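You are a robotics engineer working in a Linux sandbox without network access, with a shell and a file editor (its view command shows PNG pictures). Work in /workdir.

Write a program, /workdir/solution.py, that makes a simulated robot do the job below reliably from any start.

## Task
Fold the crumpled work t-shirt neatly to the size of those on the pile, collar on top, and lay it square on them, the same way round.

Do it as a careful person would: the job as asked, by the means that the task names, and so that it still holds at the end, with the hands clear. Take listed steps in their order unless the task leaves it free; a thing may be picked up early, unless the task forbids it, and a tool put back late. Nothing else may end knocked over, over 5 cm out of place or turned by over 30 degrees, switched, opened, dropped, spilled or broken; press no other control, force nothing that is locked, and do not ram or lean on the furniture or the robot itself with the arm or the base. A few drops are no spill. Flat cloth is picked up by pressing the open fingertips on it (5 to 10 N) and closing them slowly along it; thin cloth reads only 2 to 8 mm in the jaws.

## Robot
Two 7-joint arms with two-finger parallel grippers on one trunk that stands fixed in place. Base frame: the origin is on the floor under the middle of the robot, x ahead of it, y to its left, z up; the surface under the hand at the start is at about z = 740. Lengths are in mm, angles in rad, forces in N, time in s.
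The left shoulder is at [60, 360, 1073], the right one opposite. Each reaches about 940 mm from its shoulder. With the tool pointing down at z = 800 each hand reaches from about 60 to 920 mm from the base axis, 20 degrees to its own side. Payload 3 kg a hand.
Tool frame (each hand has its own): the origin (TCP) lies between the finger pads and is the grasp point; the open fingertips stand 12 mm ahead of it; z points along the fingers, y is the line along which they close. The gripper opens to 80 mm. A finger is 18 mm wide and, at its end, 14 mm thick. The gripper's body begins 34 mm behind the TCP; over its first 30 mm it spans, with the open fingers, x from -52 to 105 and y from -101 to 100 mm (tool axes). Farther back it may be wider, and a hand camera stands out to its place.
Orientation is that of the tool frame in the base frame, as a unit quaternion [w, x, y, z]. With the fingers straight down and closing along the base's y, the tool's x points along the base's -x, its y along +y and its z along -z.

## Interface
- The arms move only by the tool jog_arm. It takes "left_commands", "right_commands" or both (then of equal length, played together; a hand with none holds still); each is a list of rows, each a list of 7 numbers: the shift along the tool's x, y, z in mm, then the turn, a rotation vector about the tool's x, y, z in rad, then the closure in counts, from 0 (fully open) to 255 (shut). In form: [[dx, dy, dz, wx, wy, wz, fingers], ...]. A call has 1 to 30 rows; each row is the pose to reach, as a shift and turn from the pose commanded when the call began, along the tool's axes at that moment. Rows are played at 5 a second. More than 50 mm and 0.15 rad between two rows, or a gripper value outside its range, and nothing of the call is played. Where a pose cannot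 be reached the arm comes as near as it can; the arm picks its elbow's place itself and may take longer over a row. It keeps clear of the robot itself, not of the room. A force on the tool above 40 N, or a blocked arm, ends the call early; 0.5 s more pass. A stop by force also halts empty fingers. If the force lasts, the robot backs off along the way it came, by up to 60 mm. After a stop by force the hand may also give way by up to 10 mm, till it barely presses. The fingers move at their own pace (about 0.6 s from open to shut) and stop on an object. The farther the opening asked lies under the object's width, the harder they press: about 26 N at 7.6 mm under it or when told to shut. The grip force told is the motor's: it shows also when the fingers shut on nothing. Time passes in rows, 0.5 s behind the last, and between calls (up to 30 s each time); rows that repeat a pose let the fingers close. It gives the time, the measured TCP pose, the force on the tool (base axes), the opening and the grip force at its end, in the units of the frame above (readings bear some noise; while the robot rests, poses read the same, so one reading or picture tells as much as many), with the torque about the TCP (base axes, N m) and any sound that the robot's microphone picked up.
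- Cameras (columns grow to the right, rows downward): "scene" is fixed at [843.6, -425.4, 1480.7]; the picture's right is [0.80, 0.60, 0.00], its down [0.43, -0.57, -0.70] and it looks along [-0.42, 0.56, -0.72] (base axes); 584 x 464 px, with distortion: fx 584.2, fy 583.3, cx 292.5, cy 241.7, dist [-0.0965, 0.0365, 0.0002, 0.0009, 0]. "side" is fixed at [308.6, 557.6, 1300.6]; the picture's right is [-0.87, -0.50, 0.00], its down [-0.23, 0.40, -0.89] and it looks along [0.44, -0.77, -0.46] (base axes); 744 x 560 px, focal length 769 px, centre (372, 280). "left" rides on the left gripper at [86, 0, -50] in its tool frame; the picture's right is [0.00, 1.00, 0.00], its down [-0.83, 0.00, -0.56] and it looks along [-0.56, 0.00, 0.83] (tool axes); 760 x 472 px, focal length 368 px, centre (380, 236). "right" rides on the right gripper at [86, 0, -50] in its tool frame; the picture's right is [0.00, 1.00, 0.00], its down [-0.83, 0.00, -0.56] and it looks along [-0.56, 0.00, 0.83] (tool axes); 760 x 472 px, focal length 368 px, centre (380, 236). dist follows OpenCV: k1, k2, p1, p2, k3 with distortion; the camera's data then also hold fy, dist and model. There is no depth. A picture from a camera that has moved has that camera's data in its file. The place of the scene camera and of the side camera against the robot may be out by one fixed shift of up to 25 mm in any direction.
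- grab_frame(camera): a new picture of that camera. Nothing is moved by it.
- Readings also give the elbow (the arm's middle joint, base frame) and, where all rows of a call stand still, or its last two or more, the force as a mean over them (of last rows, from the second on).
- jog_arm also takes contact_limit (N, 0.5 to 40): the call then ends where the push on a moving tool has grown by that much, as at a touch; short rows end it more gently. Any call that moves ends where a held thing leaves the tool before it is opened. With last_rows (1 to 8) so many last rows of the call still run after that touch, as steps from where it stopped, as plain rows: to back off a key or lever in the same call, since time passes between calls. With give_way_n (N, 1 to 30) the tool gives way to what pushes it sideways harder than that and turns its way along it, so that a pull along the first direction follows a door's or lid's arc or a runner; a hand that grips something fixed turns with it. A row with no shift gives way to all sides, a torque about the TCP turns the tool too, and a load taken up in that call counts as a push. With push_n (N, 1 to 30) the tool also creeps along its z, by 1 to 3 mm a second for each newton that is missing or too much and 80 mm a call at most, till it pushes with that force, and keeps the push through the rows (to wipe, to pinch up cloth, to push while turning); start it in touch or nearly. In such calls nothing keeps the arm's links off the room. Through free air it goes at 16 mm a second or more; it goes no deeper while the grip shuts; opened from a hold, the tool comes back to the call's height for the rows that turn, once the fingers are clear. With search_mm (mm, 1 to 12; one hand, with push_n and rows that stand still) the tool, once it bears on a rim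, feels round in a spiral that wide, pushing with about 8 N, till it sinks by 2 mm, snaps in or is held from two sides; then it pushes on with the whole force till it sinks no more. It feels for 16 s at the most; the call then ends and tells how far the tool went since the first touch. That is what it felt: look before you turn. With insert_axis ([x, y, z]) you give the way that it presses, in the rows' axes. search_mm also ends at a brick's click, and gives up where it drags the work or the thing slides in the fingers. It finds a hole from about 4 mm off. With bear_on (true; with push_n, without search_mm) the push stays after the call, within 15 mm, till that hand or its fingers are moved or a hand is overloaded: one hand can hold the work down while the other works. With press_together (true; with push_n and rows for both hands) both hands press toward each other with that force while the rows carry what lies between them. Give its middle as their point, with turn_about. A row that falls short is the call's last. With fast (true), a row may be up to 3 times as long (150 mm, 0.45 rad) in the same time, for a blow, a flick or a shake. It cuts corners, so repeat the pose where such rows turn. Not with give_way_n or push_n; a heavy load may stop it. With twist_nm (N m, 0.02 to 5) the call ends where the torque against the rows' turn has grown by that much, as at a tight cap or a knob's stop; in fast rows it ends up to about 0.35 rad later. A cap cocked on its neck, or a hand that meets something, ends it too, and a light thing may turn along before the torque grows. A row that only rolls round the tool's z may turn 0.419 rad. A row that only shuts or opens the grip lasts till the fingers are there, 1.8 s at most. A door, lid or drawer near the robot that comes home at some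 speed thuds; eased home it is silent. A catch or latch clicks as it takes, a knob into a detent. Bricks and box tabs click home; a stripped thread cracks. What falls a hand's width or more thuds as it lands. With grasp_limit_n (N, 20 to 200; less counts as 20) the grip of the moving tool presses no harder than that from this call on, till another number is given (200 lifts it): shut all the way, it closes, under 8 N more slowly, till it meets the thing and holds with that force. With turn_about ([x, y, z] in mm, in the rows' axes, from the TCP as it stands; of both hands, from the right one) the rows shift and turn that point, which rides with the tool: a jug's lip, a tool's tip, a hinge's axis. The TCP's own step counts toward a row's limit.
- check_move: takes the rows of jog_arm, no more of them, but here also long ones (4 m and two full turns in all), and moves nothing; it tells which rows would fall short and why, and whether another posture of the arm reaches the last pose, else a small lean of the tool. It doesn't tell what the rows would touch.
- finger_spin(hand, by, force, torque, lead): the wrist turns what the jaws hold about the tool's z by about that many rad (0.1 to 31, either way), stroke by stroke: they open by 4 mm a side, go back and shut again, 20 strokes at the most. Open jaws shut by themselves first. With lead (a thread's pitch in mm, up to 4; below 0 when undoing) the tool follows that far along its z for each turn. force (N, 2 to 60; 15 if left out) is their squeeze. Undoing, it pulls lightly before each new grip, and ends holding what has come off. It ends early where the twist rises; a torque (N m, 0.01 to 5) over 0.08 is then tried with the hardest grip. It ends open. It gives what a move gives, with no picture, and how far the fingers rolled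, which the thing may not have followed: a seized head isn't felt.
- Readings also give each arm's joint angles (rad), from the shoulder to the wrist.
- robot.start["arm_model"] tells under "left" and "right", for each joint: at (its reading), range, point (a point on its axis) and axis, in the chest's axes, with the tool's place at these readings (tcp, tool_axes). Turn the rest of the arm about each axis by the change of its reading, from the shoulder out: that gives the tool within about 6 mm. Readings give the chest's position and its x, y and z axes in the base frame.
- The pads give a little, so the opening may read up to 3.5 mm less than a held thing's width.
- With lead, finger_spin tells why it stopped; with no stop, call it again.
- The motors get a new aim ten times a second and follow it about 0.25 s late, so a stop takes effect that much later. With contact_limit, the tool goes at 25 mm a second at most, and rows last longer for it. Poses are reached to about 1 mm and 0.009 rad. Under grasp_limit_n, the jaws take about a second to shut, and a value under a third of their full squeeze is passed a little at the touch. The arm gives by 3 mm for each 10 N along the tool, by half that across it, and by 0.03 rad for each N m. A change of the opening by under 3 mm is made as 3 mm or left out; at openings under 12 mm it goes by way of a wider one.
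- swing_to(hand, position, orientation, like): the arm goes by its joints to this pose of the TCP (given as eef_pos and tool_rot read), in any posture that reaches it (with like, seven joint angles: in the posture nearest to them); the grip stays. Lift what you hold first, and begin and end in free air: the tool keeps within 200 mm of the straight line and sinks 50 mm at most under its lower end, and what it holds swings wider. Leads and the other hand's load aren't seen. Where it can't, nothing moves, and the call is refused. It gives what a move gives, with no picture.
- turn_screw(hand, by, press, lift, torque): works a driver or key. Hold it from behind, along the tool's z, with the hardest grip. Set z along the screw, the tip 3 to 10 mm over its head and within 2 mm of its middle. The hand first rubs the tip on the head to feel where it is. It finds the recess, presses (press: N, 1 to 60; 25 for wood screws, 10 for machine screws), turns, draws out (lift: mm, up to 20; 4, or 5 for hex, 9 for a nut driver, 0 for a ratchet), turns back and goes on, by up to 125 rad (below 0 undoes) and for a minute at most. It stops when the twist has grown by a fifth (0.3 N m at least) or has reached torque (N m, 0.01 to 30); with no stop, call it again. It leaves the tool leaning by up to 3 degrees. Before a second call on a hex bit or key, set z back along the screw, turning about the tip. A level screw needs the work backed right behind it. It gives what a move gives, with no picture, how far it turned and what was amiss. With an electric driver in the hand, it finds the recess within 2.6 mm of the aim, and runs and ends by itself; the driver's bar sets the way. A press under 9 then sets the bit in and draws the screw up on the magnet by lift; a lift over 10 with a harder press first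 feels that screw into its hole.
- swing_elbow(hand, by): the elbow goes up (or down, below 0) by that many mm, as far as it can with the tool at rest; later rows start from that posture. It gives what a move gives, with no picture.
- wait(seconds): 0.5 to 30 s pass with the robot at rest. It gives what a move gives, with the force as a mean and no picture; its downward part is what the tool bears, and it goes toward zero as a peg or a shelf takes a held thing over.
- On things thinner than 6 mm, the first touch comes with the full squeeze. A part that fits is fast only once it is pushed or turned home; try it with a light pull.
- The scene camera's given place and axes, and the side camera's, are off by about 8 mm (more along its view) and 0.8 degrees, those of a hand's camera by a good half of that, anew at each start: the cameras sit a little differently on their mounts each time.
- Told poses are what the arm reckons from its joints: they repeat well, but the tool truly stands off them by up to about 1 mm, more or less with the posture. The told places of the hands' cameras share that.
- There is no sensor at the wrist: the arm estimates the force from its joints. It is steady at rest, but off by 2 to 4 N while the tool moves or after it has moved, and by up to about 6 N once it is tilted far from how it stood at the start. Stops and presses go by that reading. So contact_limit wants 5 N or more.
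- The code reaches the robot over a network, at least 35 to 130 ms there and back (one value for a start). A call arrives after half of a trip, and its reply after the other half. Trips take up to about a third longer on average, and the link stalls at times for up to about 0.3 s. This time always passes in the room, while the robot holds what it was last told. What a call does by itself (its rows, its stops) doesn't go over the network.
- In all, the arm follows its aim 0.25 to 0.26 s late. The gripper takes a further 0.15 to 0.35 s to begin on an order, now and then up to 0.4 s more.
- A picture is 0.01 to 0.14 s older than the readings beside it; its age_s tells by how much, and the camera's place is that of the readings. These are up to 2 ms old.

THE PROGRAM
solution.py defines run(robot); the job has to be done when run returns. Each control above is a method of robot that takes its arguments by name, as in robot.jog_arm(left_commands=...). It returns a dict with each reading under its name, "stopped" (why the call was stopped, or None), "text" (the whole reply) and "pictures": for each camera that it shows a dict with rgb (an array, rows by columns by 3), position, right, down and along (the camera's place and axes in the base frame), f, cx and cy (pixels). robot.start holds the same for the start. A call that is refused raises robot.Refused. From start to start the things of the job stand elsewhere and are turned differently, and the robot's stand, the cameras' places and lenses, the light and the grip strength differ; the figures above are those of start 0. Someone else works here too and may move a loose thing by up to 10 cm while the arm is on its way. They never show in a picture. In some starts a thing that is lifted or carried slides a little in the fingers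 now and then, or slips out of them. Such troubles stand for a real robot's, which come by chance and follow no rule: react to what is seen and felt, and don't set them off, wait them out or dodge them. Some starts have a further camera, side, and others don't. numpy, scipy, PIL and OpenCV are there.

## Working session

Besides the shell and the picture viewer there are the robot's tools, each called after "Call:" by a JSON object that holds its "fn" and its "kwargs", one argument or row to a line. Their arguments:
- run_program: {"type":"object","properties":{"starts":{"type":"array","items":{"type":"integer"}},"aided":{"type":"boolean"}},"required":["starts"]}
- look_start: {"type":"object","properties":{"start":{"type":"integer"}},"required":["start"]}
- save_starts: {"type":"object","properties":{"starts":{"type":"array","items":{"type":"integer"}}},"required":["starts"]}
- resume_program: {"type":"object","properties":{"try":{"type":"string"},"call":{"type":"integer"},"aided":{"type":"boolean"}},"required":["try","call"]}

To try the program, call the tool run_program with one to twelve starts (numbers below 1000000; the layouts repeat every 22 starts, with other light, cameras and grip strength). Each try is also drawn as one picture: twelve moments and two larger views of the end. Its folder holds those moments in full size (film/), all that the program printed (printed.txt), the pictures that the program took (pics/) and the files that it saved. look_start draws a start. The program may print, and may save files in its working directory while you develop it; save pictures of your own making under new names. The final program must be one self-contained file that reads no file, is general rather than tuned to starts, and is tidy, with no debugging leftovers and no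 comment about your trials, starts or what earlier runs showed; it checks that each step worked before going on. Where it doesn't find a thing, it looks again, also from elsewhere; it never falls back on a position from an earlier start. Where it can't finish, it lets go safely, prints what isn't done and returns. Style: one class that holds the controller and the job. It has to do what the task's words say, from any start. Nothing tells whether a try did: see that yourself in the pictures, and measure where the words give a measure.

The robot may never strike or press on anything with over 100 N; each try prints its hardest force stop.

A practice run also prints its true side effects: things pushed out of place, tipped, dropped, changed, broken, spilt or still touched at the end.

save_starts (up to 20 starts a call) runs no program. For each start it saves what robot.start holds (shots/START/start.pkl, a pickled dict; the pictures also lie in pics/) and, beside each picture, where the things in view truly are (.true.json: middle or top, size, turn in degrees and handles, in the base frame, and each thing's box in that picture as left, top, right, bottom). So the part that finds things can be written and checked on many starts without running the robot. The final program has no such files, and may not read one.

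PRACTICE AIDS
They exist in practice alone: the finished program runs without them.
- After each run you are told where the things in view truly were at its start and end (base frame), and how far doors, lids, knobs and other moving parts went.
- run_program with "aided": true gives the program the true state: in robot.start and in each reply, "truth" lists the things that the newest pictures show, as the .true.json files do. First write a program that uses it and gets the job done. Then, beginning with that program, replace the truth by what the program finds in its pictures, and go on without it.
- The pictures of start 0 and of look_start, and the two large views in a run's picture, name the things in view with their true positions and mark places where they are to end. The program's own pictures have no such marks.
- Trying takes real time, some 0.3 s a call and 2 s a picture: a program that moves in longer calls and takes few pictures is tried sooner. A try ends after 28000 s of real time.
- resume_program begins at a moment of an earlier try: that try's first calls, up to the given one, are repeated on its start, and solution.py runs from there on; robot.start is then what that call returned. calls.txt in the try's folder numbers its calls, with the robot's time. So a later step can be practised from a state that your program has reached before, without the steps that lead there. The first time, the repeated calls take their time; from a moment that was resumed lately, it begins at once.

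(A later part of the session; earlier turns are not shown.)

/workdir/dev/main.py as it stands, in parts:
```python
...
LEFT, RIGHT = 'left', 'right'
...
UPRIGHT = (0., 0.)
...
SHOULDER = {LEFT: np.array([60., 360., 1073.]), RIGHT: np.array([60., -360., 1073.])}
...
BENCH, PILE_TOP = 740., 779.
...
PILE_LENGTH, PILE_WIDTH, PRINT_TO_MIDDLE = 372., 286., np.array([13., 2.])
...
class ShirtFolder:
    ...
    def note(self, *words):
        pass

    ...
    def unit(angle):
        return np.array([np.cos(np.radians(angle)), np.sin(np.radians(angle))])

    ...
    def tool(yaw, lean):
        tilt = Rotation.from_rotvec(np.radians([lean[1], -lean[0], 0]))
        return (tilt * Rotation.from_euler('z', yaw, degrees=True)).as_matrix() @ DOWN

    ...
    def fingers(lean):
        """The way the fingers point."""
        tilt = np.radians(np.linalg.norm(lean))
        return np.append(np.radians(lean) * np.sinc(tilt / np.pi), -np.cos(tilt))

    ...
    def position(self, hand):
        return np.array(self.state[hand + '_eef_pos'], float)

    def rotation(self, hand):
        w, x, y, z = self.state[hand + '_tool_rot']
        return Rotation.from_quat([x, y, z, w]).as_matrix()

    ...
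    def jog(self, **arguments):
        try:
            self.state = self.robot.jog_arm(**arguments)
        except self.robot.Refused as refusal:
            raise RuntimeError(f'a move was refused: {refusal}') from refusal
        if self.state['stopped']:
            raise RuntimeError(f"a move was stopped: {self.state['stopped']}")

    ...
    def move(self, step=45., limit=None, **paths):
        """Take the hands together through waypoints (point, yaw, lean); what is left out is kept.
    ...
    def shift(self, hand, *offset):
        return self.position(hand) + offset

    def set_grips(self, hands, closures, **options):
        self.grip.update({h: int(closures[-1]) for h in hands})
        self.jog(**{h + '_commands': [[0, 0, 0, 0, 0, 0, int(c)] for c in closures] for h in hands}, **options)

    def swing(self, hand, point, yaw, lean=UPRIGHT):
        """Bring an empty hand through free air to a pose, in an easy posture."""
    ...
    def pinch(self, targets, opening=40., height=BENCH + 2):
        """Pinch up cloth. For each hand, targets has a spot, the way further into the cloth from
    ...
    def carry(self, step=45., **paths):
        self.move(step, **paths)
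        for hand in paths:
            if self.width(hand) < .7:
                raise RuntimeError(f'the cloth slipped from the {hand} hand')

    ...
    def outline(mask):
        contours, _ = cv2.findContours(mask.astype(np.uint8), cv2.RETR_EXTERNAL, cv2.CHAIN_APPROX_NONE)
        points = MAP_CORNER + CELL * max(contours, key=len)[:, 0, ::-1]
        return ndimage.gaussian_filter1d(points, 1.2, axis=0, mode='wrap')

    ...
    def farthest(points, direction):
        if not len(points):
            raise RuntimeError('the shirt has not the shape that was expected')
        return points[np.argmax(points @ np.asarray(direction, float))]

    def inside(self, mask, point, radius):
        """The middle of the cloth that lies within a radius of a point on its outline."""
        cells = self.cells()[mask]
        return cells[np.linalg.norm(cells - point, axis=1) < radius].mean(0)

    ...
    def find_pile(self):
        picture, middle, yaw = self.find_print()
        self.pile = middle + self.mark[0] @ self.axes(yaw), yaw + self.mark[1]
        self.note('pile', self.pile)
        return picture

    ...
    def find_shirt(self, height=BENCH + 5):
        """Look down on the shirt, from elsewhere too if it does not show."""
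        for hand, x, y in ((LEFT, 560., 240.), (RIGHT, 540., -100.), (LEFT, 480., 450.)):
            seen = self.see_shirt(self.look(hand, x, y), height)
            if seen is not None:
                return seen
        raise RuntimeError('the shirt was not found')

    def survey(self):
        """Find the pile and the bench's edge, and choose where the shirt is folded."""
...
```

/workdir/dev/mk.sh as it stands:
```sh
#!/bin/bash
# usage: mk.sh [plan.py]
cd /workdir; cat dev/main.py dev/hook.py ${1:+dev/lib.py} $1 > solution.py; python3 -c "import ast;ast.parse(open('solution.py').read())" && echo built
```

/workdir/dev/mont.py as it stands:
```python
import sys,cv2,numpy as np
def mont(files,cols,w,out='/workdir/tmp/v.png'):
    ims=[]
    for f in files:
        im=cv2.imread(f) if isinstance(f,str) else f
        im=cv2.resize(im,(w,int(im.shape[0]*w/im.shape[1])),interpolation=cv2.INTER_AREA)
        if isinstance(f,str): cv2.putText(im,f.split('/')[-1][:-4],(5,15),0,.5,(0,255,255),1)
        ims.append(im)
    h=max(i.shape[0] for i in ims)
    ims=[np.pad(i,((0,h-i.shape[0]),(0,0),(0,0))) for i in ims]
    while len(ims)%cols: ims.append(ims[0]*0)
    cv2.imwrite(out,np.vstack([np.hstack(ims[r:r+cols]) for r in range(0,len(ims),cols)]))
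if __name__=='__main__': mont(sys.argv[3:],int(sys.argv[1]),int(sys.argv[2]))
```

```bash
cd /workdir; for s in 7 19 15; do echo == $s; grep -v ' T ' runs/062_start$s/log.txt | grep -v '\. pinch\|\. plan' | sed 's/l:\[[^]]*\] F\[[^]]*\] w[0-9.]* //' | cut -c1-170 | head -75; done
```

```text
== 7
5 pile [[603 -510] -4.32]
5 edge 380 near 440 hem -200
30 pile [[602 -510] -4.52]
30 push [379 [-95 [0.63 7.98] [601 -664 757] [-0 1 0] 380]]
34   . push_once r:[602 -688 758] F[0, 0, 0] w64.1 
38   . push_once r:[601 -464 756] F[-1, 0, 0] w64.1 stopped in row 18 (right hand): the force on the tool passed its limit at 40 N (the readings are from after the stop);
38 jam a move was stopped: stopped in row 18 (right hand): the force on the tool passed its limit at 40 N (the readings are from after the stop); the commanded pose is no
39   . push_once r:[600 -490 897] F[-1, -1, -1] w64.1 
42 pile [[609 -308] -1.22]
42 push [175 [-95 [0.63 7.98] [614 -462 757] [-0.04 1 0] 175]]
46   . push_once r:[614 -487 757] F[-2, 0, 1] w64.1 
49   . push_once r:[607 -287 755] F[-1, -1, 0] w64.1 
51   . push_once r:[608 -313 896] F[0, 0, -1] w64.1 
53 pile [[621 -135] -1.58]
53 RETURN [20 0] 2.5 20 [[621 -135] -1.58] [[602 -510] -4.52]
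53 push [375 [85 [-1.58 -19.94] [629 21 757] [-0.05 -1 0] 375]]
57   . push_once r:[630 45 756] F[-2, 1, -1] w64.1 
71   . push_once r:[615 -274 758] F[-2, 0, -1] w64.1 stopped in row 24 (right hand): the force on the tool changed by as much as was asked; the commanded pose now lies on
71 jam a move was stopped: stopped in row 24 (right hand): the force on the tool changed by as much as was asked; the commanded pose now lies on the row's line, as far al
72   . push_once r:[616 -249 897] F[-1, -1, -1] w64.1 
75 pile [[598 -426] -2.93]
75 push [80 [85 [-1.58 -19.94] [592 -269 757] [0.05 -1 0] 80]]
78   . push_once r:[590 -244 756] F[-2, -1, -1] w64.1 
83   . push_once r:[596 -348 758] F[-1, 2, 0] w64.1 
85   . push_once r:[595 -324 897] F[-1, 0, -1] w64.1 
87 pile [[593 -497] -2.89]
87 push [10.99 [85 [-1.58 -19.94] [541 -337 757] [0.34 -0.94 0] 15]]
91   . push_once r:[532 -313 758] F[-2, 0, 0] w64.1 
93   . push_once r:[546 -351 756] F[-1, 3, 0] w63.8 
94   . push_once r:[537 -327 896] F[-1, 0, 0] w64.1 
97 pile [[593 -503] -2.62]
97 RETURNED 11.22 [[593 -503] -2.62] [[602 -510] -4.52]
98 pile [[593 -503] -2.8]
98 push [370 [-95 [0.63 7.98] [592 -658 757] [-0 1 0] 370]]
102   . push_once r:[593 -684 756] F[-1, 0, 0] w64.1 
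108   . push_once r:[593 -287 757] F[-1, -1, 0] w64.1 
110   . push_once r:[593 -313 896] F[-1, 0, 0] w64.1 
112 pile [[618 -135] -1.97]
112 RETURN [24 0] 2 None [[618 -135] -1.97] [[602 -510] -4.52]
112 push [374 [85 [-1.89 -24] [625 22 757] [-0.04 -1 0] 375]]
116   . push_once r:[627 47 756] F[-1, -1, -1] w64.1 
123   . push_once r:[609 -353 755] F[-1, 1, 1] w64.1 
124   . push_once r:[611 -328 894] F[-1, 0, -2] w64.1 
127 pile [[590 -500] -2.73]
127 push [12.54 [175 [24 -1.89] [398 -401 757] [0.88 -0.48 0] 15]]
127 swing refused right [376 -389 897] 175 [24 -1.89]
132   . swing r:[390 -403 940] F[-1, 0, -1] w64.1  right hand out of reach, approached as far as the arm can: row 22 (row 22: the arm would meet the robot's body; short b
Traceback (most recent call last):
  File "solution.py", line 201, in swing
    self.state = self.robot.swing_to(hand=hand, position=point.tolist(), orientation=[w, x, y, z],
                 ~~~~~~~~~~~~~~~~~~~^^^^^^^^^^^^^^^^^^^^^^^^^^^^^^^^^^^^^^^^^^^^^^^^^^^^^^^^^^^^^^
Refused: it found no way there; nothing moved

During handling of the above exception, another exception occurred:

Traceback (most recent call last):
  File "solution.py", line 873, in run
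    try: plan(d); print('ok',round(d.state['clock']),round(time.time()-d.t0))
         ~~~~^^^
  File "solution.py", line 921, in plan
    d.note('RETURNED',d.slide_pile(d.home[0],15),d.pile,d.home)
                      ~~~~~~~~~~~~^^^^^^^^^^^^^^
  File "solution.py", line 730, in slide_pile
    if np.linalg.norm(goal - self.pile[0]) < tolerance or not self.push_once(goal):
                                                              ~~~~~~~~~~~~~~^^^^^^
  File "solution.py", line 715, in push_once
    self.swing(RIGHT, before + [0, 0, 140], yaw, lean)
    ~~~~~~~~~~^^^^^^^^^^^^^^^^^^^^^^^^^^^^^^^^^^^^^^^^
== 19
5 pile [[712 -430] 9.56]
5 edge 380 near 440 hem -186
31 pile [[713 -430] 9.48]
31 push [300 [-81 [-1.32 7.89] [714 -586 757] [-0 1 0] 300]]
36   . push_once r:[715 -610 757] F[0, 0, -1] w64.0 
41   . push_once r:[713 -285 757] F[0, -2, -1] w64.0 
43   . push_once r:[714 -311 897] F[0, 0, 0] w64.0 
45 pile [[671 -136] 12.44]
45 push [40 [189 [7.89 1.32] [476 -164 757] [0.99 0.14 0] 40]]
52   . push_once r:[451 -168 757] F[0, 0, -1] w64.0 
54   . push_once r:[508 -158 757] F[0, 1, -2] w64.0 stopped in row 5 (right hand): the force on the tool passed its limit at 40 N (the readings are from after the stop); 
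54 jam a move was stopped: stopped in row 5 (right hand): the force on the tool passed its limit at 40 N (the readings are from after the stop); the commanded pose is now
55   . push_once r:[482 -162 896] F[0, 1, -2] w64.0 
60 pile [[704 -130] 13.85]
60 RETURN [20 0] 2.5 20 [[704 -130] 13.85] [[713 -430] 9.48]
60 push [298 [99 [3.3 -19.73] [687 26 757] [0.03 -1 0] 300]]
65   . push_once r:[687 51 758] F[0, -1, -1] w64.0 
78   . push_once r:[696 -274 756] F[-1, 2, -2] w64.0 
80   . push_once r:[695 -249 897] F[0, 1, -2] w64.0 
83 pile [[742 -415] 10.97]
83 push [8.39 [99 [3.3 -19.73] [780 -250 757] [-0.25 -0.97 0] 20]]
87   . push_once r:[787 -226 757] F[0, 0, -1] w64.0 
90   . push_once r:[774 -270 757] F[-1, 2, 0] w64.0 
91   . push_once r:[781 -246 897] F[-1, -1, -2] w64.0 
94 pile [[742 -426] 10.27]
94 RETURNED 30 [[742 -426] 10.27] [[713 -430] 9.48]
95 pile [[742 -426] 10.33]
95 push [295 [-81 [-1.32 7.89] [751 -580 757] [-0.05 1 0] 295]]
99   . push_once r:[753 -605 757] F[0, 0, -2] w64.0 
104   . push_once r:[736 -285 757] F[0, -2, -2] w64.0 
106   . push_once r:[738 -310 897] F[0, -1, -1] w64.0 
108 pile [[700 -138] 11.12]
108 push [25 [189 [7.89 1.32] [509 -190 757] [0.96 0.27 0] 25]]
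115   . push_once r:[485 -196 757] F[-1, 1, -1] w64.0 
116   . push_once r:[534 -183 756] F[-2, 0, -1] w64.0 
118   . push_once r:[508 -189 896] F[0, 0, -2] w64.0 
123 pile [[726 -133] 10.46]
123 RETURN [24 0] 2 None [[726 -133] 10.46] [[713 -430] 9.48]
123 push [233 [99 [3.95 -24] [690 19.97 757] [0.16 -0.99 0] 290]]
128   . push_once r:[687 45 756] F[0, 0, -1] w64.0 
133   . push_once r:[738 -266 755] F[-1, 1, -1] w64.0 
135   . push_once r:[734 -242 895] F[0, 0, -1] w64.0 
137 pile [[774 -412] 10.2]
137 RETURNED 64 [[774 -412] 10.2] [[713 -430] 9.48]
== 15
5 pile [[798 -408] 7.76]
5 edge 480 near 475 hem -170
30 pile [[802 -411] 7.52]
30 push [271 [-82 [6.88 8.98] [817 -564 763] [-0.24 0.97 0] 290]]
34   . push_once r:[824 -588 762] F[-1, 0, 1] w64.0 
39   . push_once r:[768 -372 767] F[0, -1, 3] w64.1 stopped in row 18 (right hand): the force on the tool passed its limit at 40 N (the readings are from after the stop);
39 jam a move was stopped: stopped in row 18 (right hand): the force on the tool passed its limit at 40 N (the readings are from after the stop); the commanded pose is no
40   . push_once r:[775 -398 906] F[0, -1, 0] w64.0 
42 pile [[799 -211] -6.27]
42 push [69 [-82 [6.88 8.98] [852 -359 763] [-0.42 0.91 0] 105]]
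46   . push_once r:[863 -383 773] F[-5, -1, 15] w64.2 
48   . push_once r:[842 -340 774] F[0, 1, 0] w64.0 stopped in row 6 (right hand): the force on the tool passed its limit at 40 N (the readings are from after the stop); t
48 jam a move was stopped: stopped in row 6 (right hand): the force on the tool passed its limit at 40 N (the readings are from after the stop); the commanded pose is now
50   . push_once r:[852 -363 913] F[0, 0, 0] w64.0 
52 pile [[785 -162] -8.86]
52 push [26 [-82 [6.88 8.98] [847 -308 763] [-0.53 0.85 0] 60]]
56   . push_once r:[864 -329 778] F[-6, 0, 24] w63.4 
57   . push_once r:[854 -315 781] F[-2, -1, 5] w64.0 stopped in row 4 (right hand): the force on the tool passed its limit at 40 N (the readings are from after the stop);
57 jam a move was stopped: stopped in row 4 (right hand): the force on the tool passed its limit at 40 N (the readings are from after the stop); the commanded pose is now
59   . push_once r:[866 -337 920] F[0, 0, -1] w64.0 
61 pile [[778 -152] -8.91]
61 push [18.25 [-82 [6.88 8.98] [850 -297 763] [-0.53 0.85 0] 50]]
65   . push_once r:[868 -318 779] F[-3, 1, 24] w63.8 
67   . push_once r:[859 -311 780] F[-2, 1, 5] w63.8 stopped in row 4 (right hand): the force on the tool passed its limit at 40 N (the readings are from after the stop); 
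67 jam a move was stopped: stopped in row 4 (right hand): the force on the tool passed its limit at 40 N (the readings are from after the stop); the commanded pose is now
68   . push_once r:[872 -331 919] F[0, 0, 1] w64.0 
70 pile [[773 -142] -8.27]
70 push [12.08 [-82 [6.88 8.98] [855 -286 763] [-0.53 0.85 0] 40]]
75   . push_once r:[871 -309 776] F[2, -1, 16] w63.6 
76   . push_once r:[861 -295 778] F[0, 1, 4] w64.0 stopped in row 4 (right hand): the force on the tool passed its limit at 40 N (the readings are from after the stop); t
76 jam a move was stopped: stopped in row 4 (right hand): the force on the tool passed its limit at 40 N (the readings are from after the stop); the commanded pose is now
77   . push_once r:[872 -317 917] F[-1, 0, -1] w64.0 
80 pile [[762 -126] -9.38]
80 TROUBLE the pile did not slide within reach of both hands
80 RETURN [20 0] 2.5 20 [[762 -126] -9.38] [[802 -411] 7.52]
80 RETURNED 289 [[762 -126] -9.38] [[802 -411] 7.52]
81 pile [[762 -124] -9.3]
81 TROUBLE the pile did not slide within reach of both hands
81 RETURN [24 0] 2 None [[762 -124] -9.3] [[802 -411] 7.52]
81 RETURNED 290 [[762 -124] -9.3] [[802 -411] 7.52]
```

View /workdir/runs/062_start0/film.png

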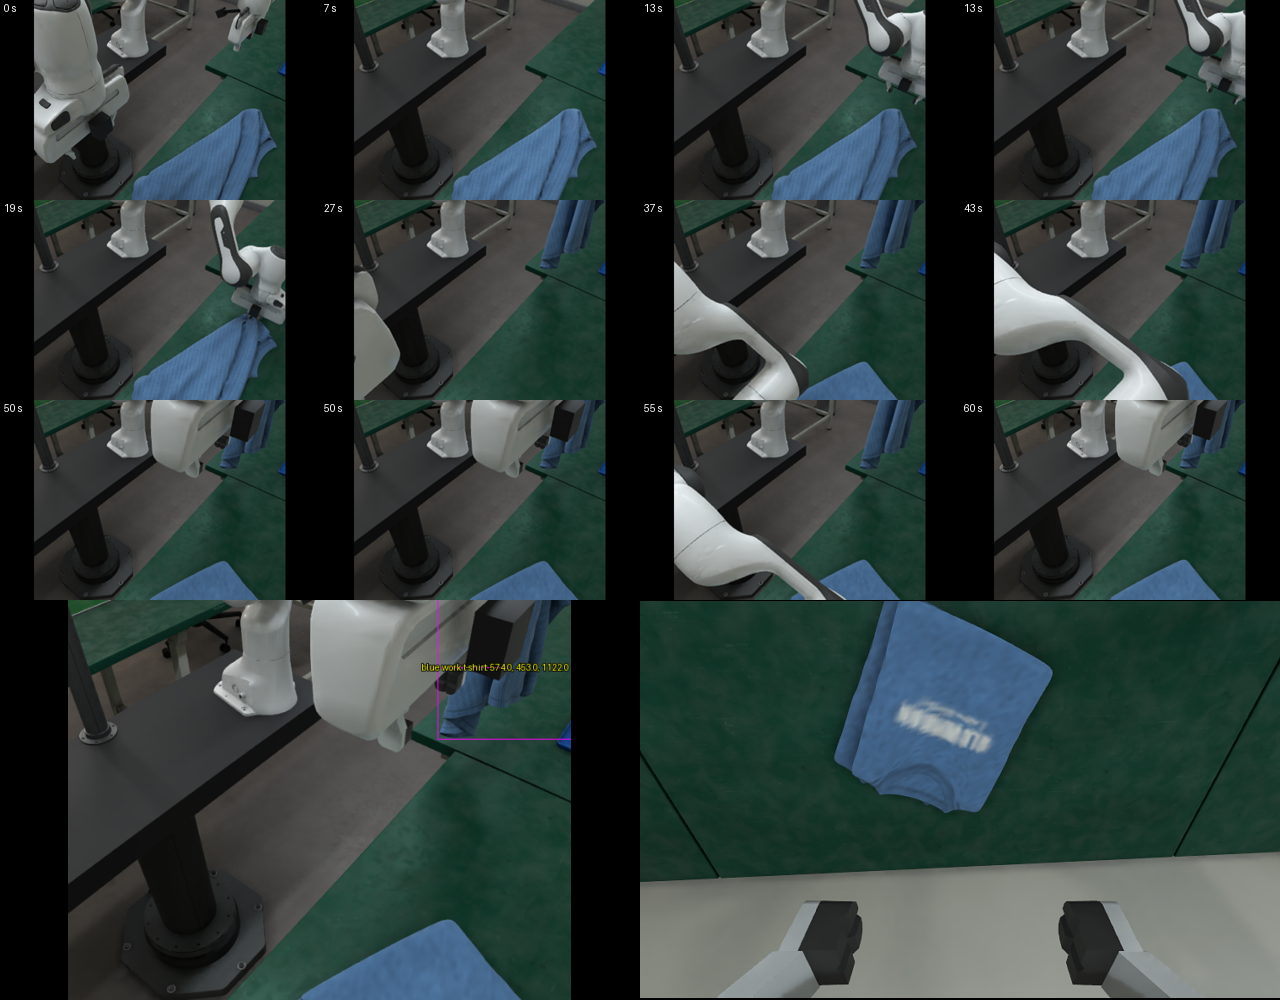

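```bash
cd /workdir; cat dev/raw.py; cat dev/rv.py; ls runs/062_start0/pics runs/062_start7/pics runs/062_start0/film; grep -h ' P ' runs/062*/log.txt | head
```

```text
"""raw.py RUNDIR picks [cols h]: raw pictures side by side"""
import sys,cv2,glob,numpy as np
a=sys.argv
fs=[f for f in sorted(glob.glob(f'/workdir/runs/{a[1]}/pics/*.png')) if '/000_' not in f]
ks=range(len(fs)) if a[2]=='all' else map(int,a[2].split(','))
cols=int(a[3]) if len(a)>3 else 2; h=int(a[4]) if len(a)>4 else 500; w=int(h*760/472)
ims=[]
for k in ks:
    i=cv2.imread(fs[k]); i=cv2.convertScaleAbs(cv2.resize(i,(int(i.shape[1]*h/i.shape[0]),h)),alpha=1.3)
    c=np.zeros((h,w,3),np.uint8); c[:,:i.shape[1]]=i[:,:w]; cv2.putText(c,fs[k].split('/')[-1],(8,20),0,.6,(255,255,255),1); ims.append(c)
while len(ims)%cols: ims.append(ims[0]*0)
cv2.imwrite('/workdir/tmp/v.png',np.vstack([np.hstack(ims[i:i+cols]) for i in range(0,len(ims),cols)]))
"""rv.py RUN starts(comma or all) picks(comma of indices, may be negative) [cols res x0 x1 y0 y1 z]"""
import sys,glob; sys.path.insert(0,'/workdir/dev')
from ortho import *
from mont import mont
a=sys.argv; dirs=sorted(glob.glob(f'/workdir/runs/{a[1]}_start*'),key=lambda d:int(d.split('start')[-1]))
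if a[2]!='all': dirs=[f'/workdir/runs/{a[1]}_start{n}' for n in a[2].split(',')]
cols=int(a[4]) if len(a)>4 else 4; res=float(a[5]) if len(a)>5 else 2.3
box=tuple(map(float,a[6:10])) if len(a)>9 else (380,1020,-320,580); z=float(a[10]) if len(a)>10 else 745
ims=[]
for d in dirs:
    fs=[f for f in sorted(glob.glob(d+'/pics/*.png')) if '/000_' not in f]
    for k in (range(len(fs)) if a[3]=='all' else map(int,a[3].split(','))):
        if -len(fs)<=k<len(fs):
            im=grid(ortho(load(fs[k]),z,res,box),res,box,100)[:,:,::-1].copy()
            im=cv2.convertScaleAbs(im,alpha=1.25)
            cv2.putText(im,d.split('start')[-1]+': #'+str(k%len(fs))+' '+fs[k].split('/')[-1][:-4],(30,26),0,.5,(255,255,255),1); ims.append(im)
mont(ims,cols,ims[0].shape[1]); print(len(ims),'views')
runs/062_start0/film:
00_0s.png
01_7s.png
02_13s.png
03_13s.png
04_19s.png
05_27s.png
06_37s.png
07_43s.png
08_50s.png
09_50s.png
10_55s.png
11_60s.png

runs/062_start0/pics:
000_left.json
000_left.png
000_right.json
000_right.png
000_scene.json
000_scene.png
000_side.json
000_side.png
003_right.json
003_right.png
007_left.json
007_left.png
017_right.json
017_right.png
024_right.json
024_right.png
032_right.json
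032_right.png
039_right.json
039_right.png
041_right.json
041_right.png

runs/062_start7/pics:
000_left.json
000_left.png
000_right.json
000_right.png
000_scene.json
000_scene.png
000_side.json
000_side.png
004_right.json
004_right.png
008_left.json
008_left.png
018_right.json
018_right.png
025_right.json
025_right.png
033_right.json
033_right.png
041_right.json
041_right.png
049_right.json
049_right.png
057_right.json
057_right.png
059_right.json
059_right.png
067_right.json
067_right.png
075_right.json
075_right.png
```

```bash
cd /workdir; cat dev/p4.py; for r in 057 058 059; do echo == $r; grep -v ' T ' runs/${r}_start18/log.txt | cut -c1-200 | head -40; done
```

```text
import re
def plan(d):
    setup(d)
    U=d.unit
    for xr,xl,y in ((460,697,110),(548,755,140)):
      for ly,lt in ((-180,0),(-180,-15),(-205,10),(-205,22),(-160,-15)):
        ll=lt*U(ly+180)
        pl=np.array([xl,y,775.])-12*d.fingers(ll)
        if not d.reaches(LEFT,pl,ll): d.note('no reach',xl,y,ly,d.overreach(LEFT,pl,ll)); continue
        d.park(RIGHT)
        d.swing(LEFT,pl+[0,0,100],ly,ll)
        d.swing(RIGHT,[xr-60,y-200,900],20,20*U(20))
        out=[]
        for ry,rt in ((0,20),(15,20),(30,20),(45,20)):
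            rl=rt*U(ry); pr=np.array([xr,y,775.])-12*d.fingers(rl)
            PR=[(pr+[-60,-100,100],ry,rl)]+[(pr+[k,0,100],ry,rl) for k in range(-60,121,10)]
            t=chk(d,right=PR); m=re.search(r'row (\d+): (.{0,25})',t)
            out.append(f'{ry}/{rt}: '+(f'{-60+10*(int(m[1])-2)} {m[2]}' if m else 'all'))
        d.note(xr,xl,y,'L',ly,lt,out)
== 057
280 package [[576 296] 91 172 142] fill 0.92
290   . pinch l:[400 540 1150] F[0, 0, -1] w34.3 r:[577 138 767] F[0, 0, 0] w55.7 
291   . pinch l:[400 540 1150] F[0, 0, -1] w34.3 r:[578 139 757] F[0, -2, 3] w55.7 
293   . pinch l:[400 540 1150] F[0, 0, -1] w34.3 r:[578 139 757] F[-2, -2, 7] w4.1 
297   . plan l:[400 540 1150] F[-1, 0, -1] w34.3 r:[576 290 1188] F[0, -3, -3] w3.8 
300   . plan l:[400 540 1150] F[0, -1, 0] w34.3 r:[653 -199 1195] F[0, 0, -3] w3.8 
308   . plan l:[400 540 1150] F[-1, -1, 0] w34.3 r:[897 -519 1192] F[-1, -1, -2] w3.8 
310   . plan l:[400 540 1150] F[-1, -1, 0] w34.3 r:[897 -519 1193] F[-2, 0, -2] w3.8 
315   . plan l:[400 540 1150] F[-1, 0, 0] w34.3 r:[556 -536 813] F[1, 0, -1] w3.8 
316   . let_go l:[400 540 1150] F[-1, 0, 0] w34.3 r:[556 -538 812] F[0, 0, 0] w34.8 
317   . let_go l:[400 540 1150] F[0, -2, -1] w34.3 r:[556 -537 902] F[0, 1, -1] w34.8 
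== 058
280 package [[577 298] 90 172 143] fill 0.92
286 pile [[704 -535] 2 178 141]
286 push [330 [-88 [-0.28 8] [704 -688 757] [-0 1 0] 330]]
290   . push_once l:[400 540 1150] F[0, 1, 0] w34.3 r:[705 -713 756] F[1, -1, 0] w64.8 
296   . push_once l:[400 540 1150] F[-1, 0, -1] w34.3 r:[706 -357 755] F[1, -2, -1] w64.8 
298   . push_once l:[400 540 1150] F[0, 0, -1] w34.3 r:[704 -384 896] F[0, -1, -2] w64.8 
300 pile [[693 -210] 5.5 178 139]
300 push [120 [-88 [-0.28 8] [682 -361 757] [0.08 1 0] 120]]
304   . push_once l:[400 540 1150] F[0, 0, 0] w34.3 r:[680 -386 757] F[0, -1, 0] w64.8 
307   . push_once l:[400 540 1150] F[1, 0, 1] w34.3 r:[692 -240 755] F[0, -2, -1] w64.8 
308   . push_once l:[400 540 1150] F[0, 0, 0] w34.3 r:[690 -267 897] F[1, -1, -1] w64.8 
311 pile [[692 -94] 6 178 139]
317 package [[577 298] 90 172 143] fill 0.92
322 swing refused right [455 143 880] 15 [4.83 1.29]
327   . swing l:[697 143 880] F[0, 1, 1] w34.3 r:[449 96 898] F[-1, -1, -1] w55.7  right hand out of reach, approached as far as the arm can: row 16 (row 16: the arm would meet the other arm; short by
Traceback (most recent call last):
  File "solution.py", line 195, in swing
    self.state = self.robot.swing_to(hand=hand, position=point.tolist(), orientation=[w, x, y, z],
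                 ~~~~~~~~~~~~~~~~~~~^^^^^^^^^^^^^^^^^^^^^^^^^^^^^^^^^^^^^^^^^^^^^^^^^^^^^^^^^^^^^^
Refused: it found no way there; nothing moved

During handling of the above exception, another exception occurred:

Traceback (most recent call last):
  File "solution.py", line 844, in run
    try: plan(d); print('ok',round(d.state['clock']),round(time.time()-d.t0))
         ~~~~^^^
  File "solution.py", line 876, in plan
    d.stack()
    ~~~~~~~^^
  File "solution.py", line 791, in stack
    self.lay_on_pile(self.measure_package())
    ~~~~~~~~~~~~~~~~^^^^^^^^^^^^^^^^^^^^^^^^
== 059
288 460 697 110 L -180 0 [0/20: 80 the arm would meet the ot 15/20: 80 the arm would meet the ot 30/20: 80 the arm would meet the ot 45/20: 80 the arm would meet the ot]
297 460 697 110 L -180 -15 [0/20: all 15/20: all 30/20: all 45/20: all]
307 460 697 110 L -205 10 [0/20: 50 the arm would meet the ot 15/20: 60 the arm would meet the ot 30/20: 60 the arm would meet the ot 45/20: 50 the arm would meet the ot]
316 460 697 110 L -205 22 [0/20: 10 the arm would meet the ot 15/20: 20 the arm would meet the ot 30/20: 10 the arm would meet the ot 45/20: 10 the arm would meet the ot]
326 460 697 110 L -160 -15 [0/20: all 15/20: all 30/20: all 45/20: all]
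334 548 755 140 L -180 0 [0/20: 20 the arm would meet the ot 15/20: 20 the arm would meet the ot 30/20: 30 the arm would meet the ot 45/20: 30 the arm would meet the ot]
344 548 755 140 L -180 -15 [0/20: 50 the arm would meet the ot 15/20: 60 the arm would meet the ot 30/20: 70 the arm would meet the ot 45/20: 80 the arm would meet the ot]
353 548 755 140 L -205 10 [0/20: 10 the arm would meet the ot 15/20: 20 the arm would meet the ot 30/20: 20 the arm would meet the ot 45/20: 20 the arm would meet the ot]
362 548 755 140 L -205 22 [0/20: -20 the arm would meet the ot 15/20: -20 the arm would meet the ot 30/20: -20 the arm would meet the ot 45/20: -20 the arm would meet the ot]
372 548 755 140 L -160 -15 [0/20: 70 the arm would meet the ot 15/20: 90 the arm would meet the ot 30/20: 100 the arm would meet the ot 45/20: 110 the arm would meet the ot]
```

```bash
cd /workdir; grep -l -i 'pile' dev/e*.py | tr '\n' ' '; echo; for f in $(grep -l -i 'drag\|push_n' dev/e*.py | xargs grep -l -i pile); do echo "== $f"; cat $f | head -50; done; python3 dev/rv.py 057 18 all 2 1.2 400 1000 -800 -250 790
```

```text
6 views
```

View /workdir/tmp/v.png

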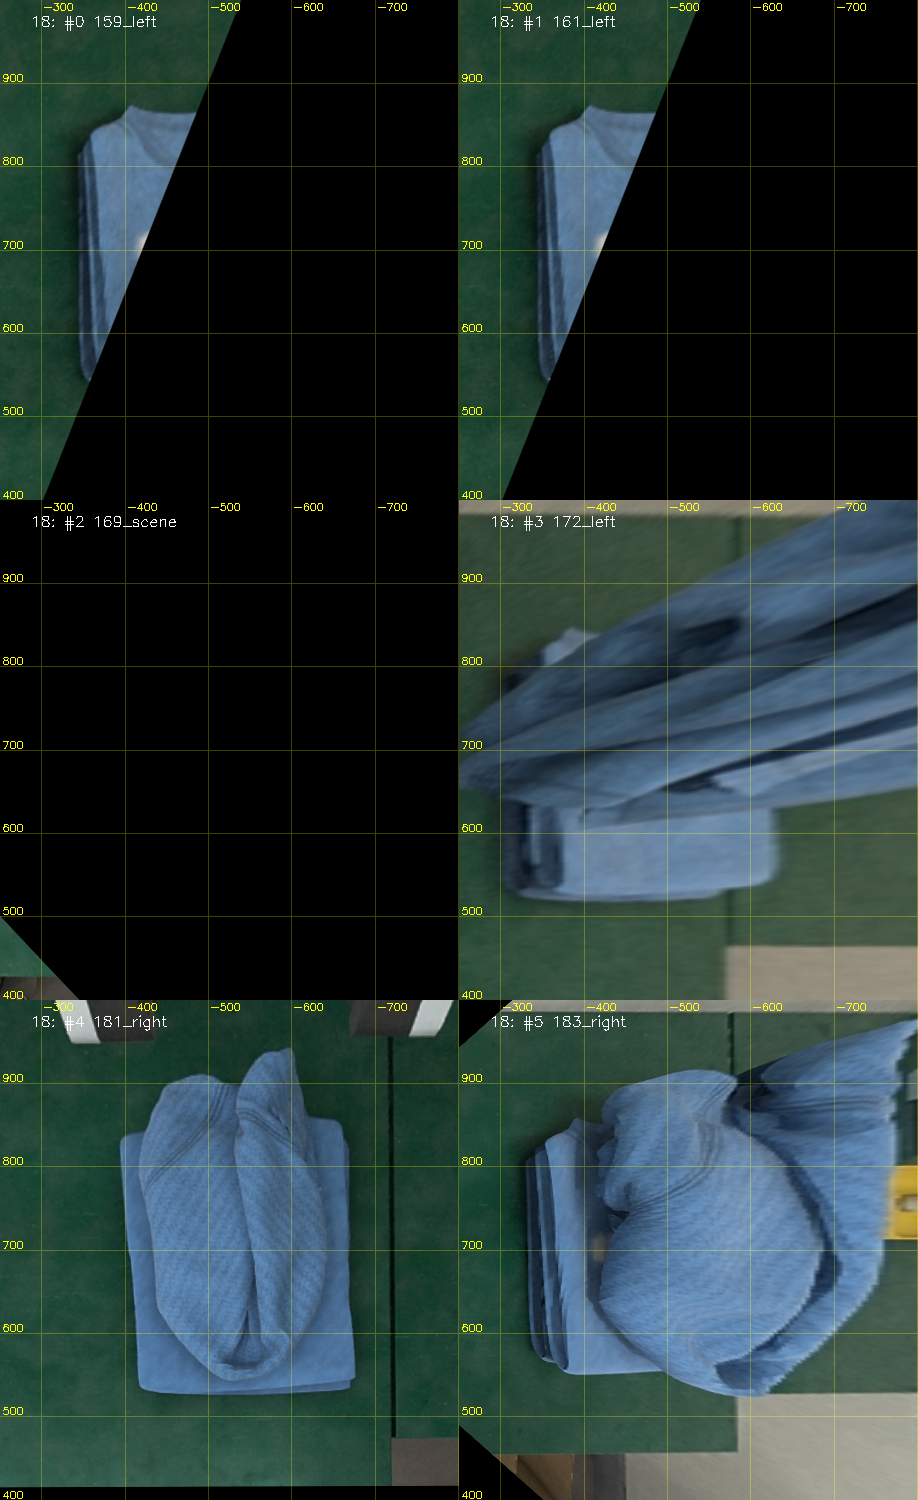

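```bash
cd /workdir; cat > dev/p7.py <<'E'
def stroke(d,turn,length,tilt,gap,limit,yaw=None,step=14):
    c,py=d.pile; angle=py+turn; n=d.unit(angle); depth=(PILE_WIDTH if turn%180 else PILE_LENGTH)/2
    yaw=(angle+315)%360-135 if yaw is None else yaw; lean=tilt*n
    low=np.abs(d.tool(yaw,lean)[2,:2])@[9,46]
    s=np.append(c-(depth+9)*n,BENCH+gap+low)-12*d.fingers(lean); n3=np.append(n,0)
    d.swing(RIGHT,s-20*n3+[0,0,110],yaw,lean); d.grip[RIGHT]=20
    d.move(right=[(s-20*n3+[0,0,r],yaw,lean) for r in (70,40,15,0)])
    try: d.move(step,limit,right=[(s+length*n3,yaw,lean)]); r='fine'
    except RuntimeError as e: r='JAM'
    got=(d.position(RIGHT)-s)@n3
    d.note('STROKE',turn,tilt,gap,limit,step,r,got,'z',d.position(RIGHT)[2]-s[2])
    d.pile=c+got*n,py
    a=d.position(RIGHT)-15*n3
    d.move(right=[(a+[0,0,5],),(a+[0,0,110],)])
def drag(d,by,force,lead=0):
    R=d.rotation(RIGHT); n=int(np.ceil(np.linalg.norm(by)/10))
    d.set_grips([RIGHT],[20]*4,push_n=force)
    d.note('pressed',d.position(RIGHT),d.state['right_ft_force'])
    try: d.jog(right_commands=[[*(R.T@np.append(by,0)*k/n).tolist(),0,0,0,20] for k in range(1,n+1)],push_n=force)
    except RuntimeError as e: d.note('JAM')
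    d.move(right=[(d.shift(RIGHT,0,0,60),)])
def plan(d):
    d.survey(); d.home=d.pile
    c,py=d.pile; f=d.unit(py)
    if c[0]>770:
        mode={True:'A',False:'B'}[bool(c[1]>-440 or c[1]<-510)]
        d.note('mode',mode); d.grip[RIGHT]=20
        if mode=='A':
            for force in (10,28):
                c,py=d.pile; f=d.unit(py)
                p=np.append(c-130*f,PILE_TOP+15); d.swing(RIGHT,p+[0,0,100],py); d.move(right=[(p+[0,0,r],py,UPRIGHT) for r in (50,15,0)])
                drag(d,-40*f,force); d.find_pile()
        else:
            p=np.append(c-(186+9+20)*f,766+12); d.swing(RIGHT,p+[0,0,100],py); d.move(right=[(p+[0,0,r],py,UPRIGHT) for r in (50,15,0)])
            d.move(10,20,right=[(p+np.append(55*f,0),)])
            drag(d,-100*f,12); d.find_pile()
            c,py=d.pile; f=d.unit(py)
            p=np.append(c-130*f,PILE_TOP+15); d.swing(RIGHT,p+[0,0,100],py); d.move(right=[(p+[0,0,r],py,UPRIGHT) for r in (50,15,0)])
            drag(d,-35*f,8); d.find_pile()
        return
    shirt,_=d.find_shirt(BENCH+12); pts=d.outline(shirt)
    pts=pts[(pts[:,0]>d.edge+15)&(np.linalg.norm(pts-SHOULDER[LEFT][:2],axis=1)<800)]
    tip=d.farthest(pts,[0,1]); spot=d.inside(shirt,tip,70)
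    d.pinch({LEFT:(spot,spot-tip,[-90,-180])},50.,BENCH+6)
    d.carry(left=[(d.shift(LEFT,0,0,200),),([560,470,1400],-90,(40,0))])
    park=d.park; d.park=lambda h: h==RIGHT and park(h)
    for (t1,g1),(t2,g2) in (((0,7),(12,5.5)),((3,6),(16,4.5))):
        L=-150-d.pile[0][1]
        stroke(d,90,L,t1,g1,None); d.find_pile()
        stroke(d,-90,L,t2,g2,None); d.find_pile()
E
dev/mk.sh dev/p7.py
```

```text
built
```

Call:
{"fn": "run_program", "kwargs": {
  "starts": [0,6,14,15,7,19,5,13,9,11],
  "aided": true
}}

```text
start 0: the program ran to its end; ended at 30 s after 18 calls; force stops 0; side effects: none; picture: runs/063_start0/film.png
truly, at the start (base frame, mm): blue work t-shirt middle [704.0, 23.0, 752.0], its own corners (two of the hem, then the upper outer ends) [[614.0, -223.0, 741.0], [780.0, -123.0, 742.0], [794.0, 165.0, 744.0], [648.0, -180.0, 741.0]], the middle of its top edge [828.0, 139.0, 742.0], 33% lying open; folded work t-shirt middle [790.0, -491.0, 769.0], turned -93.0 degrees
truly, at the end (base frame, mm): blue work t-shirt middle [704.0, 23.0, 752.0], its own corners (two of the hem, then the upper outer ends) [[614.0, -223.0, 741.0], [780.0, -123.0, 742.0], [794.0, 165.0, 744.0], [648.0, -180.0, 741.0]], the middle of its top edge [828.0, 139.0, 742.0], 33% lying open
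ok 30 28

start 6: the program ran to its end; ended at 30 s after 18 calls; force stops 0; side effects: none; picture: runs/063_start6/film.png
truly, at the start (base frame, mm): blue work t-shirt middle [764.0, 100.0, 752.0], its own corners (two of the hem, then the upper outer ends) [[731.0, -160.0, 741.0], [871.0, -25.0, 742.0], [820.0, 258.0, 744.0], [756.0, -111.0, 741.0]], the middle of its top edge [858.0, 241.0, 742.0], 33% lying open; folded work t-shirt middle [816.0, -445.0, 769.0], turned -89.0 degrees; folded work t-shirt middle [822.0, -453.0, 749.0], turned -91.0 degrees
truly, at the end (base frame, mm): blue work t-shirt middle [764.0, 100.0, 752.0], its own corners (two of the hem, then the upper outer ends) [[731.0, -160.0, 741.0], [871.0, -25.0, 742.0], [820.0, 258.0, 744.0], [756.0, -111.0, 741.0]], the middle of its top edge [858.0, 241.0, 742.0], 33% lying open
ok 30 25

start 14: the program ran to its end; ended at 24 s after 17 calls; force stops 2, the hardest at 40 N; side effects: none; picture: runs/063_start14/film.png
truly, at the start (base frame, mm): blue work t-shirt middle [688.0, -14.0, 752.0], its own corners (two of the hem, then the upper outer ends) [[669.0, -276.0, 741.0], [802.0, -133.0, 742.0], [735.0, 147.0, 744.0], [691.0, -225.0, 741.0]], the middle of its top edge [775.0, 132.0, 742.0], 33% lying open; folded work t-shirt middle [821.0, -526.0, 769.0], turned -92.0 degrees
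truly, at the end (base frame, mm): blue work t-shirt middle [688.0, -14.0, 752.0], its own corners (two of the hem, then the upper outer ends) [[669.0, -276.0, 741.0], [802.0, -133.0, 742.0], [735.0, 147.0, 744.0], [691.0, -225.0, 741.0]], the middle of its top edge [775.0, 132.0, 742.0], 33% lying open
ok 24 24

start 15: the program ran to its end; ended at 26 s after 17 calls; force stops 0; side effects: none; picture: runs/063_start15/film.png
truly, at the start (base frame, mm): blue work t-shirt middle [655.0, 116.0, 752.0], its own corners (two of the hem, then the upper outer ends) [[566.0, -131.0, 741.0], [732.0, -29.0, 742.0], [744.0, 258.0, 744.0], [601.0, -88.0, 741.0]], the middle of its top edge [778.0, 233.0, 742.0], 33% lying open; folded work t-shirt middle [800.0, -410.0, 769.0], turned -82.0 degrees; folded work t-shirt middle [805.0, -410.0, 749.0], turned -85.0 degrees
truly, at the end (base frame, mm): blue work t-shirt middle [655.0, 116.0, 752.0], its own corners (two of the hem, then the upper outer ends) [[566.0, -131.0, 741.0], [732.0, -29.0, 742.0], [744.0, 258.0, 744.0], [601.0, -88.0, 741.0]], the middle of its top edge [778.0, 233.0, 742.0], 33% lying open
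ok 26 25

start 7: the program ran to its end; ended at 77 s after 35 calls; force stops 2, the hardest at 40 N; side effects: work pile was pushed out of place; work tee is still touched; picture: runs/063_start7/film.png
truly, at the start (base frame, mm): blue work t-shirt middle [627.0, 26.0, 752.0], its own corners (two of the hem, then the upper outer ends) [[494.0, -199.0, 741.0], [676.0, -131.0, 742.0], [742.0, 149.0, 744.0], [536.0, -163.0, 741.0]], the middle of its top edge [771.0, 118.0, 742.0], 33% lying open; folded work t-shirt middle [610.0, -510.0, 769.0], turned -95.0 degrees; folded work t-shirt middle [615.0, -525.0, 749.0], turned -97.0 degrees
truly, at the end (base frame, mm): blue work t-shirt middle [577.0, 451.0, 1123.0], its own corners (two of the hem, then the upper outer ends) [[509.0, 469.0, 778.0], [659.0, 397.0, 949.0], [602.0, 449.0, 1275.0], [573.0, 511.0, 876.0]], the middle of its top edge [668.0, 444.0, 1227.0], 7% lying open
ok 77 415

start 19: the program ran to its end; ended at 82 s after 35 calls; force stops 1, the hardest at 40 N; side effects: work pile was pushed out of place; work tee is still touched; picture: runs/063_start19/film.png
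truly, at the start (base frame, mm): blue work t-shirt middle [644.0, 86.0, 752.0], its own corners (two of the hem, then the upper outer ends) [[632.0, -175.0, 741.0], [761.0, -30.0, 742.0], [688.0, 249.0, 744.0], [652.0, -124.0, 741.0]], the middle of its top edge [728.0, 234.0, 742.0], 33% lying open; folded work t-shirt middle [715.0, -432.0, 769.0], turned -81.0 degrees; folded work t-shirt middle [720.0, -430.0, 749.0], turned -83.0 degrees
truly, at the end (base frame, mm): blue work t-shirt middle [576.0, 447.0, 1113.0], its own corners (two of the hem, then the upper outer ends) [[514.0, 406.0, 767.0], [650.0, 378.0, 952.0], [604.0, 469.0, 1271.0], [519.0, 464.0, 866.0]], the middle of its top edge [632.0, 480.0, 1190.0], 7% lying open
ok 82 392

start 5: the program ran to its end; ended at 89 s after 35 calls; force stops 0; side effects: work tee is still touched; picture: runs/063_start5/film.png
truly, at the start (base frame, mm): blue work t-shirt middle [617.0, -25.0, 752.0], its own corners (two of the hem, then the upper outer ends) [[619.0, -287.0, 741.0], [740.0, -135.0, 742.0], [652.0, 139.0, 744.0], [637.0, -235.0, 741.0]], the middle of its top edge [693.0, 127.0, 742.0], 33% lying open; folded work t-shirt middle [672.0, -542.0, 769.0], turned -88.0 degrees; folded work t-shirt middle [677.0, -548.0, 749.0], turned -90.0 degrees
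truly, at the end (base frame, mm): blue work t-shirt middle [571.0, 450.0, 1117.0], its own corners (two of the hem, then the upper outer ends) [[512.0, 411.0, 776.0], [625.0, 393.0, 962.0], [598.0, 471.0, 1287.0], [533.0, 451.0, 859.0]], the middle of its top edge [624.0, 477.0, 1179.0], 7% lying open
ok 89 456

start 13: the program ran to its end; ended at 75 s after 35 calls; force stops 2, the hardest at 40 N; side effects: work pile was pushed out of place; work tee is still touched; picture: runs/063_start13/film.png
truly, at the start (base frame, mm): blue work t-shirt middle [687.0, 78.0, 752.0], its own corners (two of the hem, then the upper outer ends) [[616.0, -174.0, 741.0], [775.0, -62.0, 742.0], [767.0, 226.0, 744.0], [647.0, -129.0, 741.0]], the middle of its top edge [803.0, 203.0, 742.0], 33% lying open; folded work t-shirt middle [653.0, -449.0, 769.0], turned -86.0 degrees; folded work t-shirt middle [658.0, -452.0, 749.0], turned -88.0 degrees
truly, at the end (base frame, mm): blue work t-shirt middle [571.0, 443.0, 1117.0], its own corners (two of the hem, then the upper outer ends) [[553.0, 425.0, 766.0], [654.0, 382.0, 945.0], [617.0, 448.0, 1289.0], [558.0, 501.0, 872.0]], the middle of its top edge [664.0, 451.0, 1228.0], 7% lying open
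ok 75 384

start 9: the program ran to its end; ended at 76 s after 35 calls; force stops 0; side effects: work tee is still touched; picture: runs/063_start9/film.png
truly, at the start (base frame, mm): blue work t-shirt middle [555.0, 139.0, 752.0], its own corners (two of the hem, then the upper outer ends) [[475.0, -110.0, 741.0], [637.0, -3.0, 742.0], [639.0, 285.0, 744.0], [508.0, -66.0, 741.0]], the middle of its top edge [674.0, 261.0, 742.0], 33% lying open; folded work t-shirt middle [684.0, -398.0, 769.0], turned -96.0 degrees; folded work t-shirt middle [687.0, -412.0, 749.0], turned -99.0 degrees
truly, at the end (base frame, mm): blue work t-shirt middle [566.0, 454.0, 1113.0], its own corners (two of the hem, then the upper outer ends) [[555.0, 535.0, 765.0], [583.0, 370.0, 936.0], [601.0, 446.0, 1276.0], [559.0, 473.0, 867.0]], the middle of its top edge [655.0, 434.0, 1211.0], 6% lying open
ok 76 423

start 11: the program ran to its end; ended at 81 s after 35 calls; force stops 0; side effects: work tee is still touched; picture: runs/063_start11/film.png
truly, at the start (base frame, mm): blue work t-shirt middle [547.0, 147.0, 752.0], its own corners (two of the hem, then the upper outer ends) [[509.0, -112.0, 741.0], [652.0, 20.0, 742.0], [606.0, 304.0, 744.0], [534.0, -63.0, 741.0]], the middle of its top edge [645.0, 286.0, 742.0], 33% lying open; folded work t-shirt middle [683.0, -390.0, 769.0], turned -95.0 degrees; folded work t-shirt middle [687.0, -405.0, 749.0], turned -98.0 degrees
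truly, at the end (base frame, mm): blue work t-shirt middle [567.0, 449.0, 1119.0], its own corners (two of the hem, then the upper outer ends) [[495.0, 434.0, 776.0], [606.0, 370.0, 953.0], [608.0, 462.0, 1281.0], [515.0, 500.0, 869.0]], the middle of its top edge [639.0, 456.0, 1199.0], 7% lying open
ok 81 468
```

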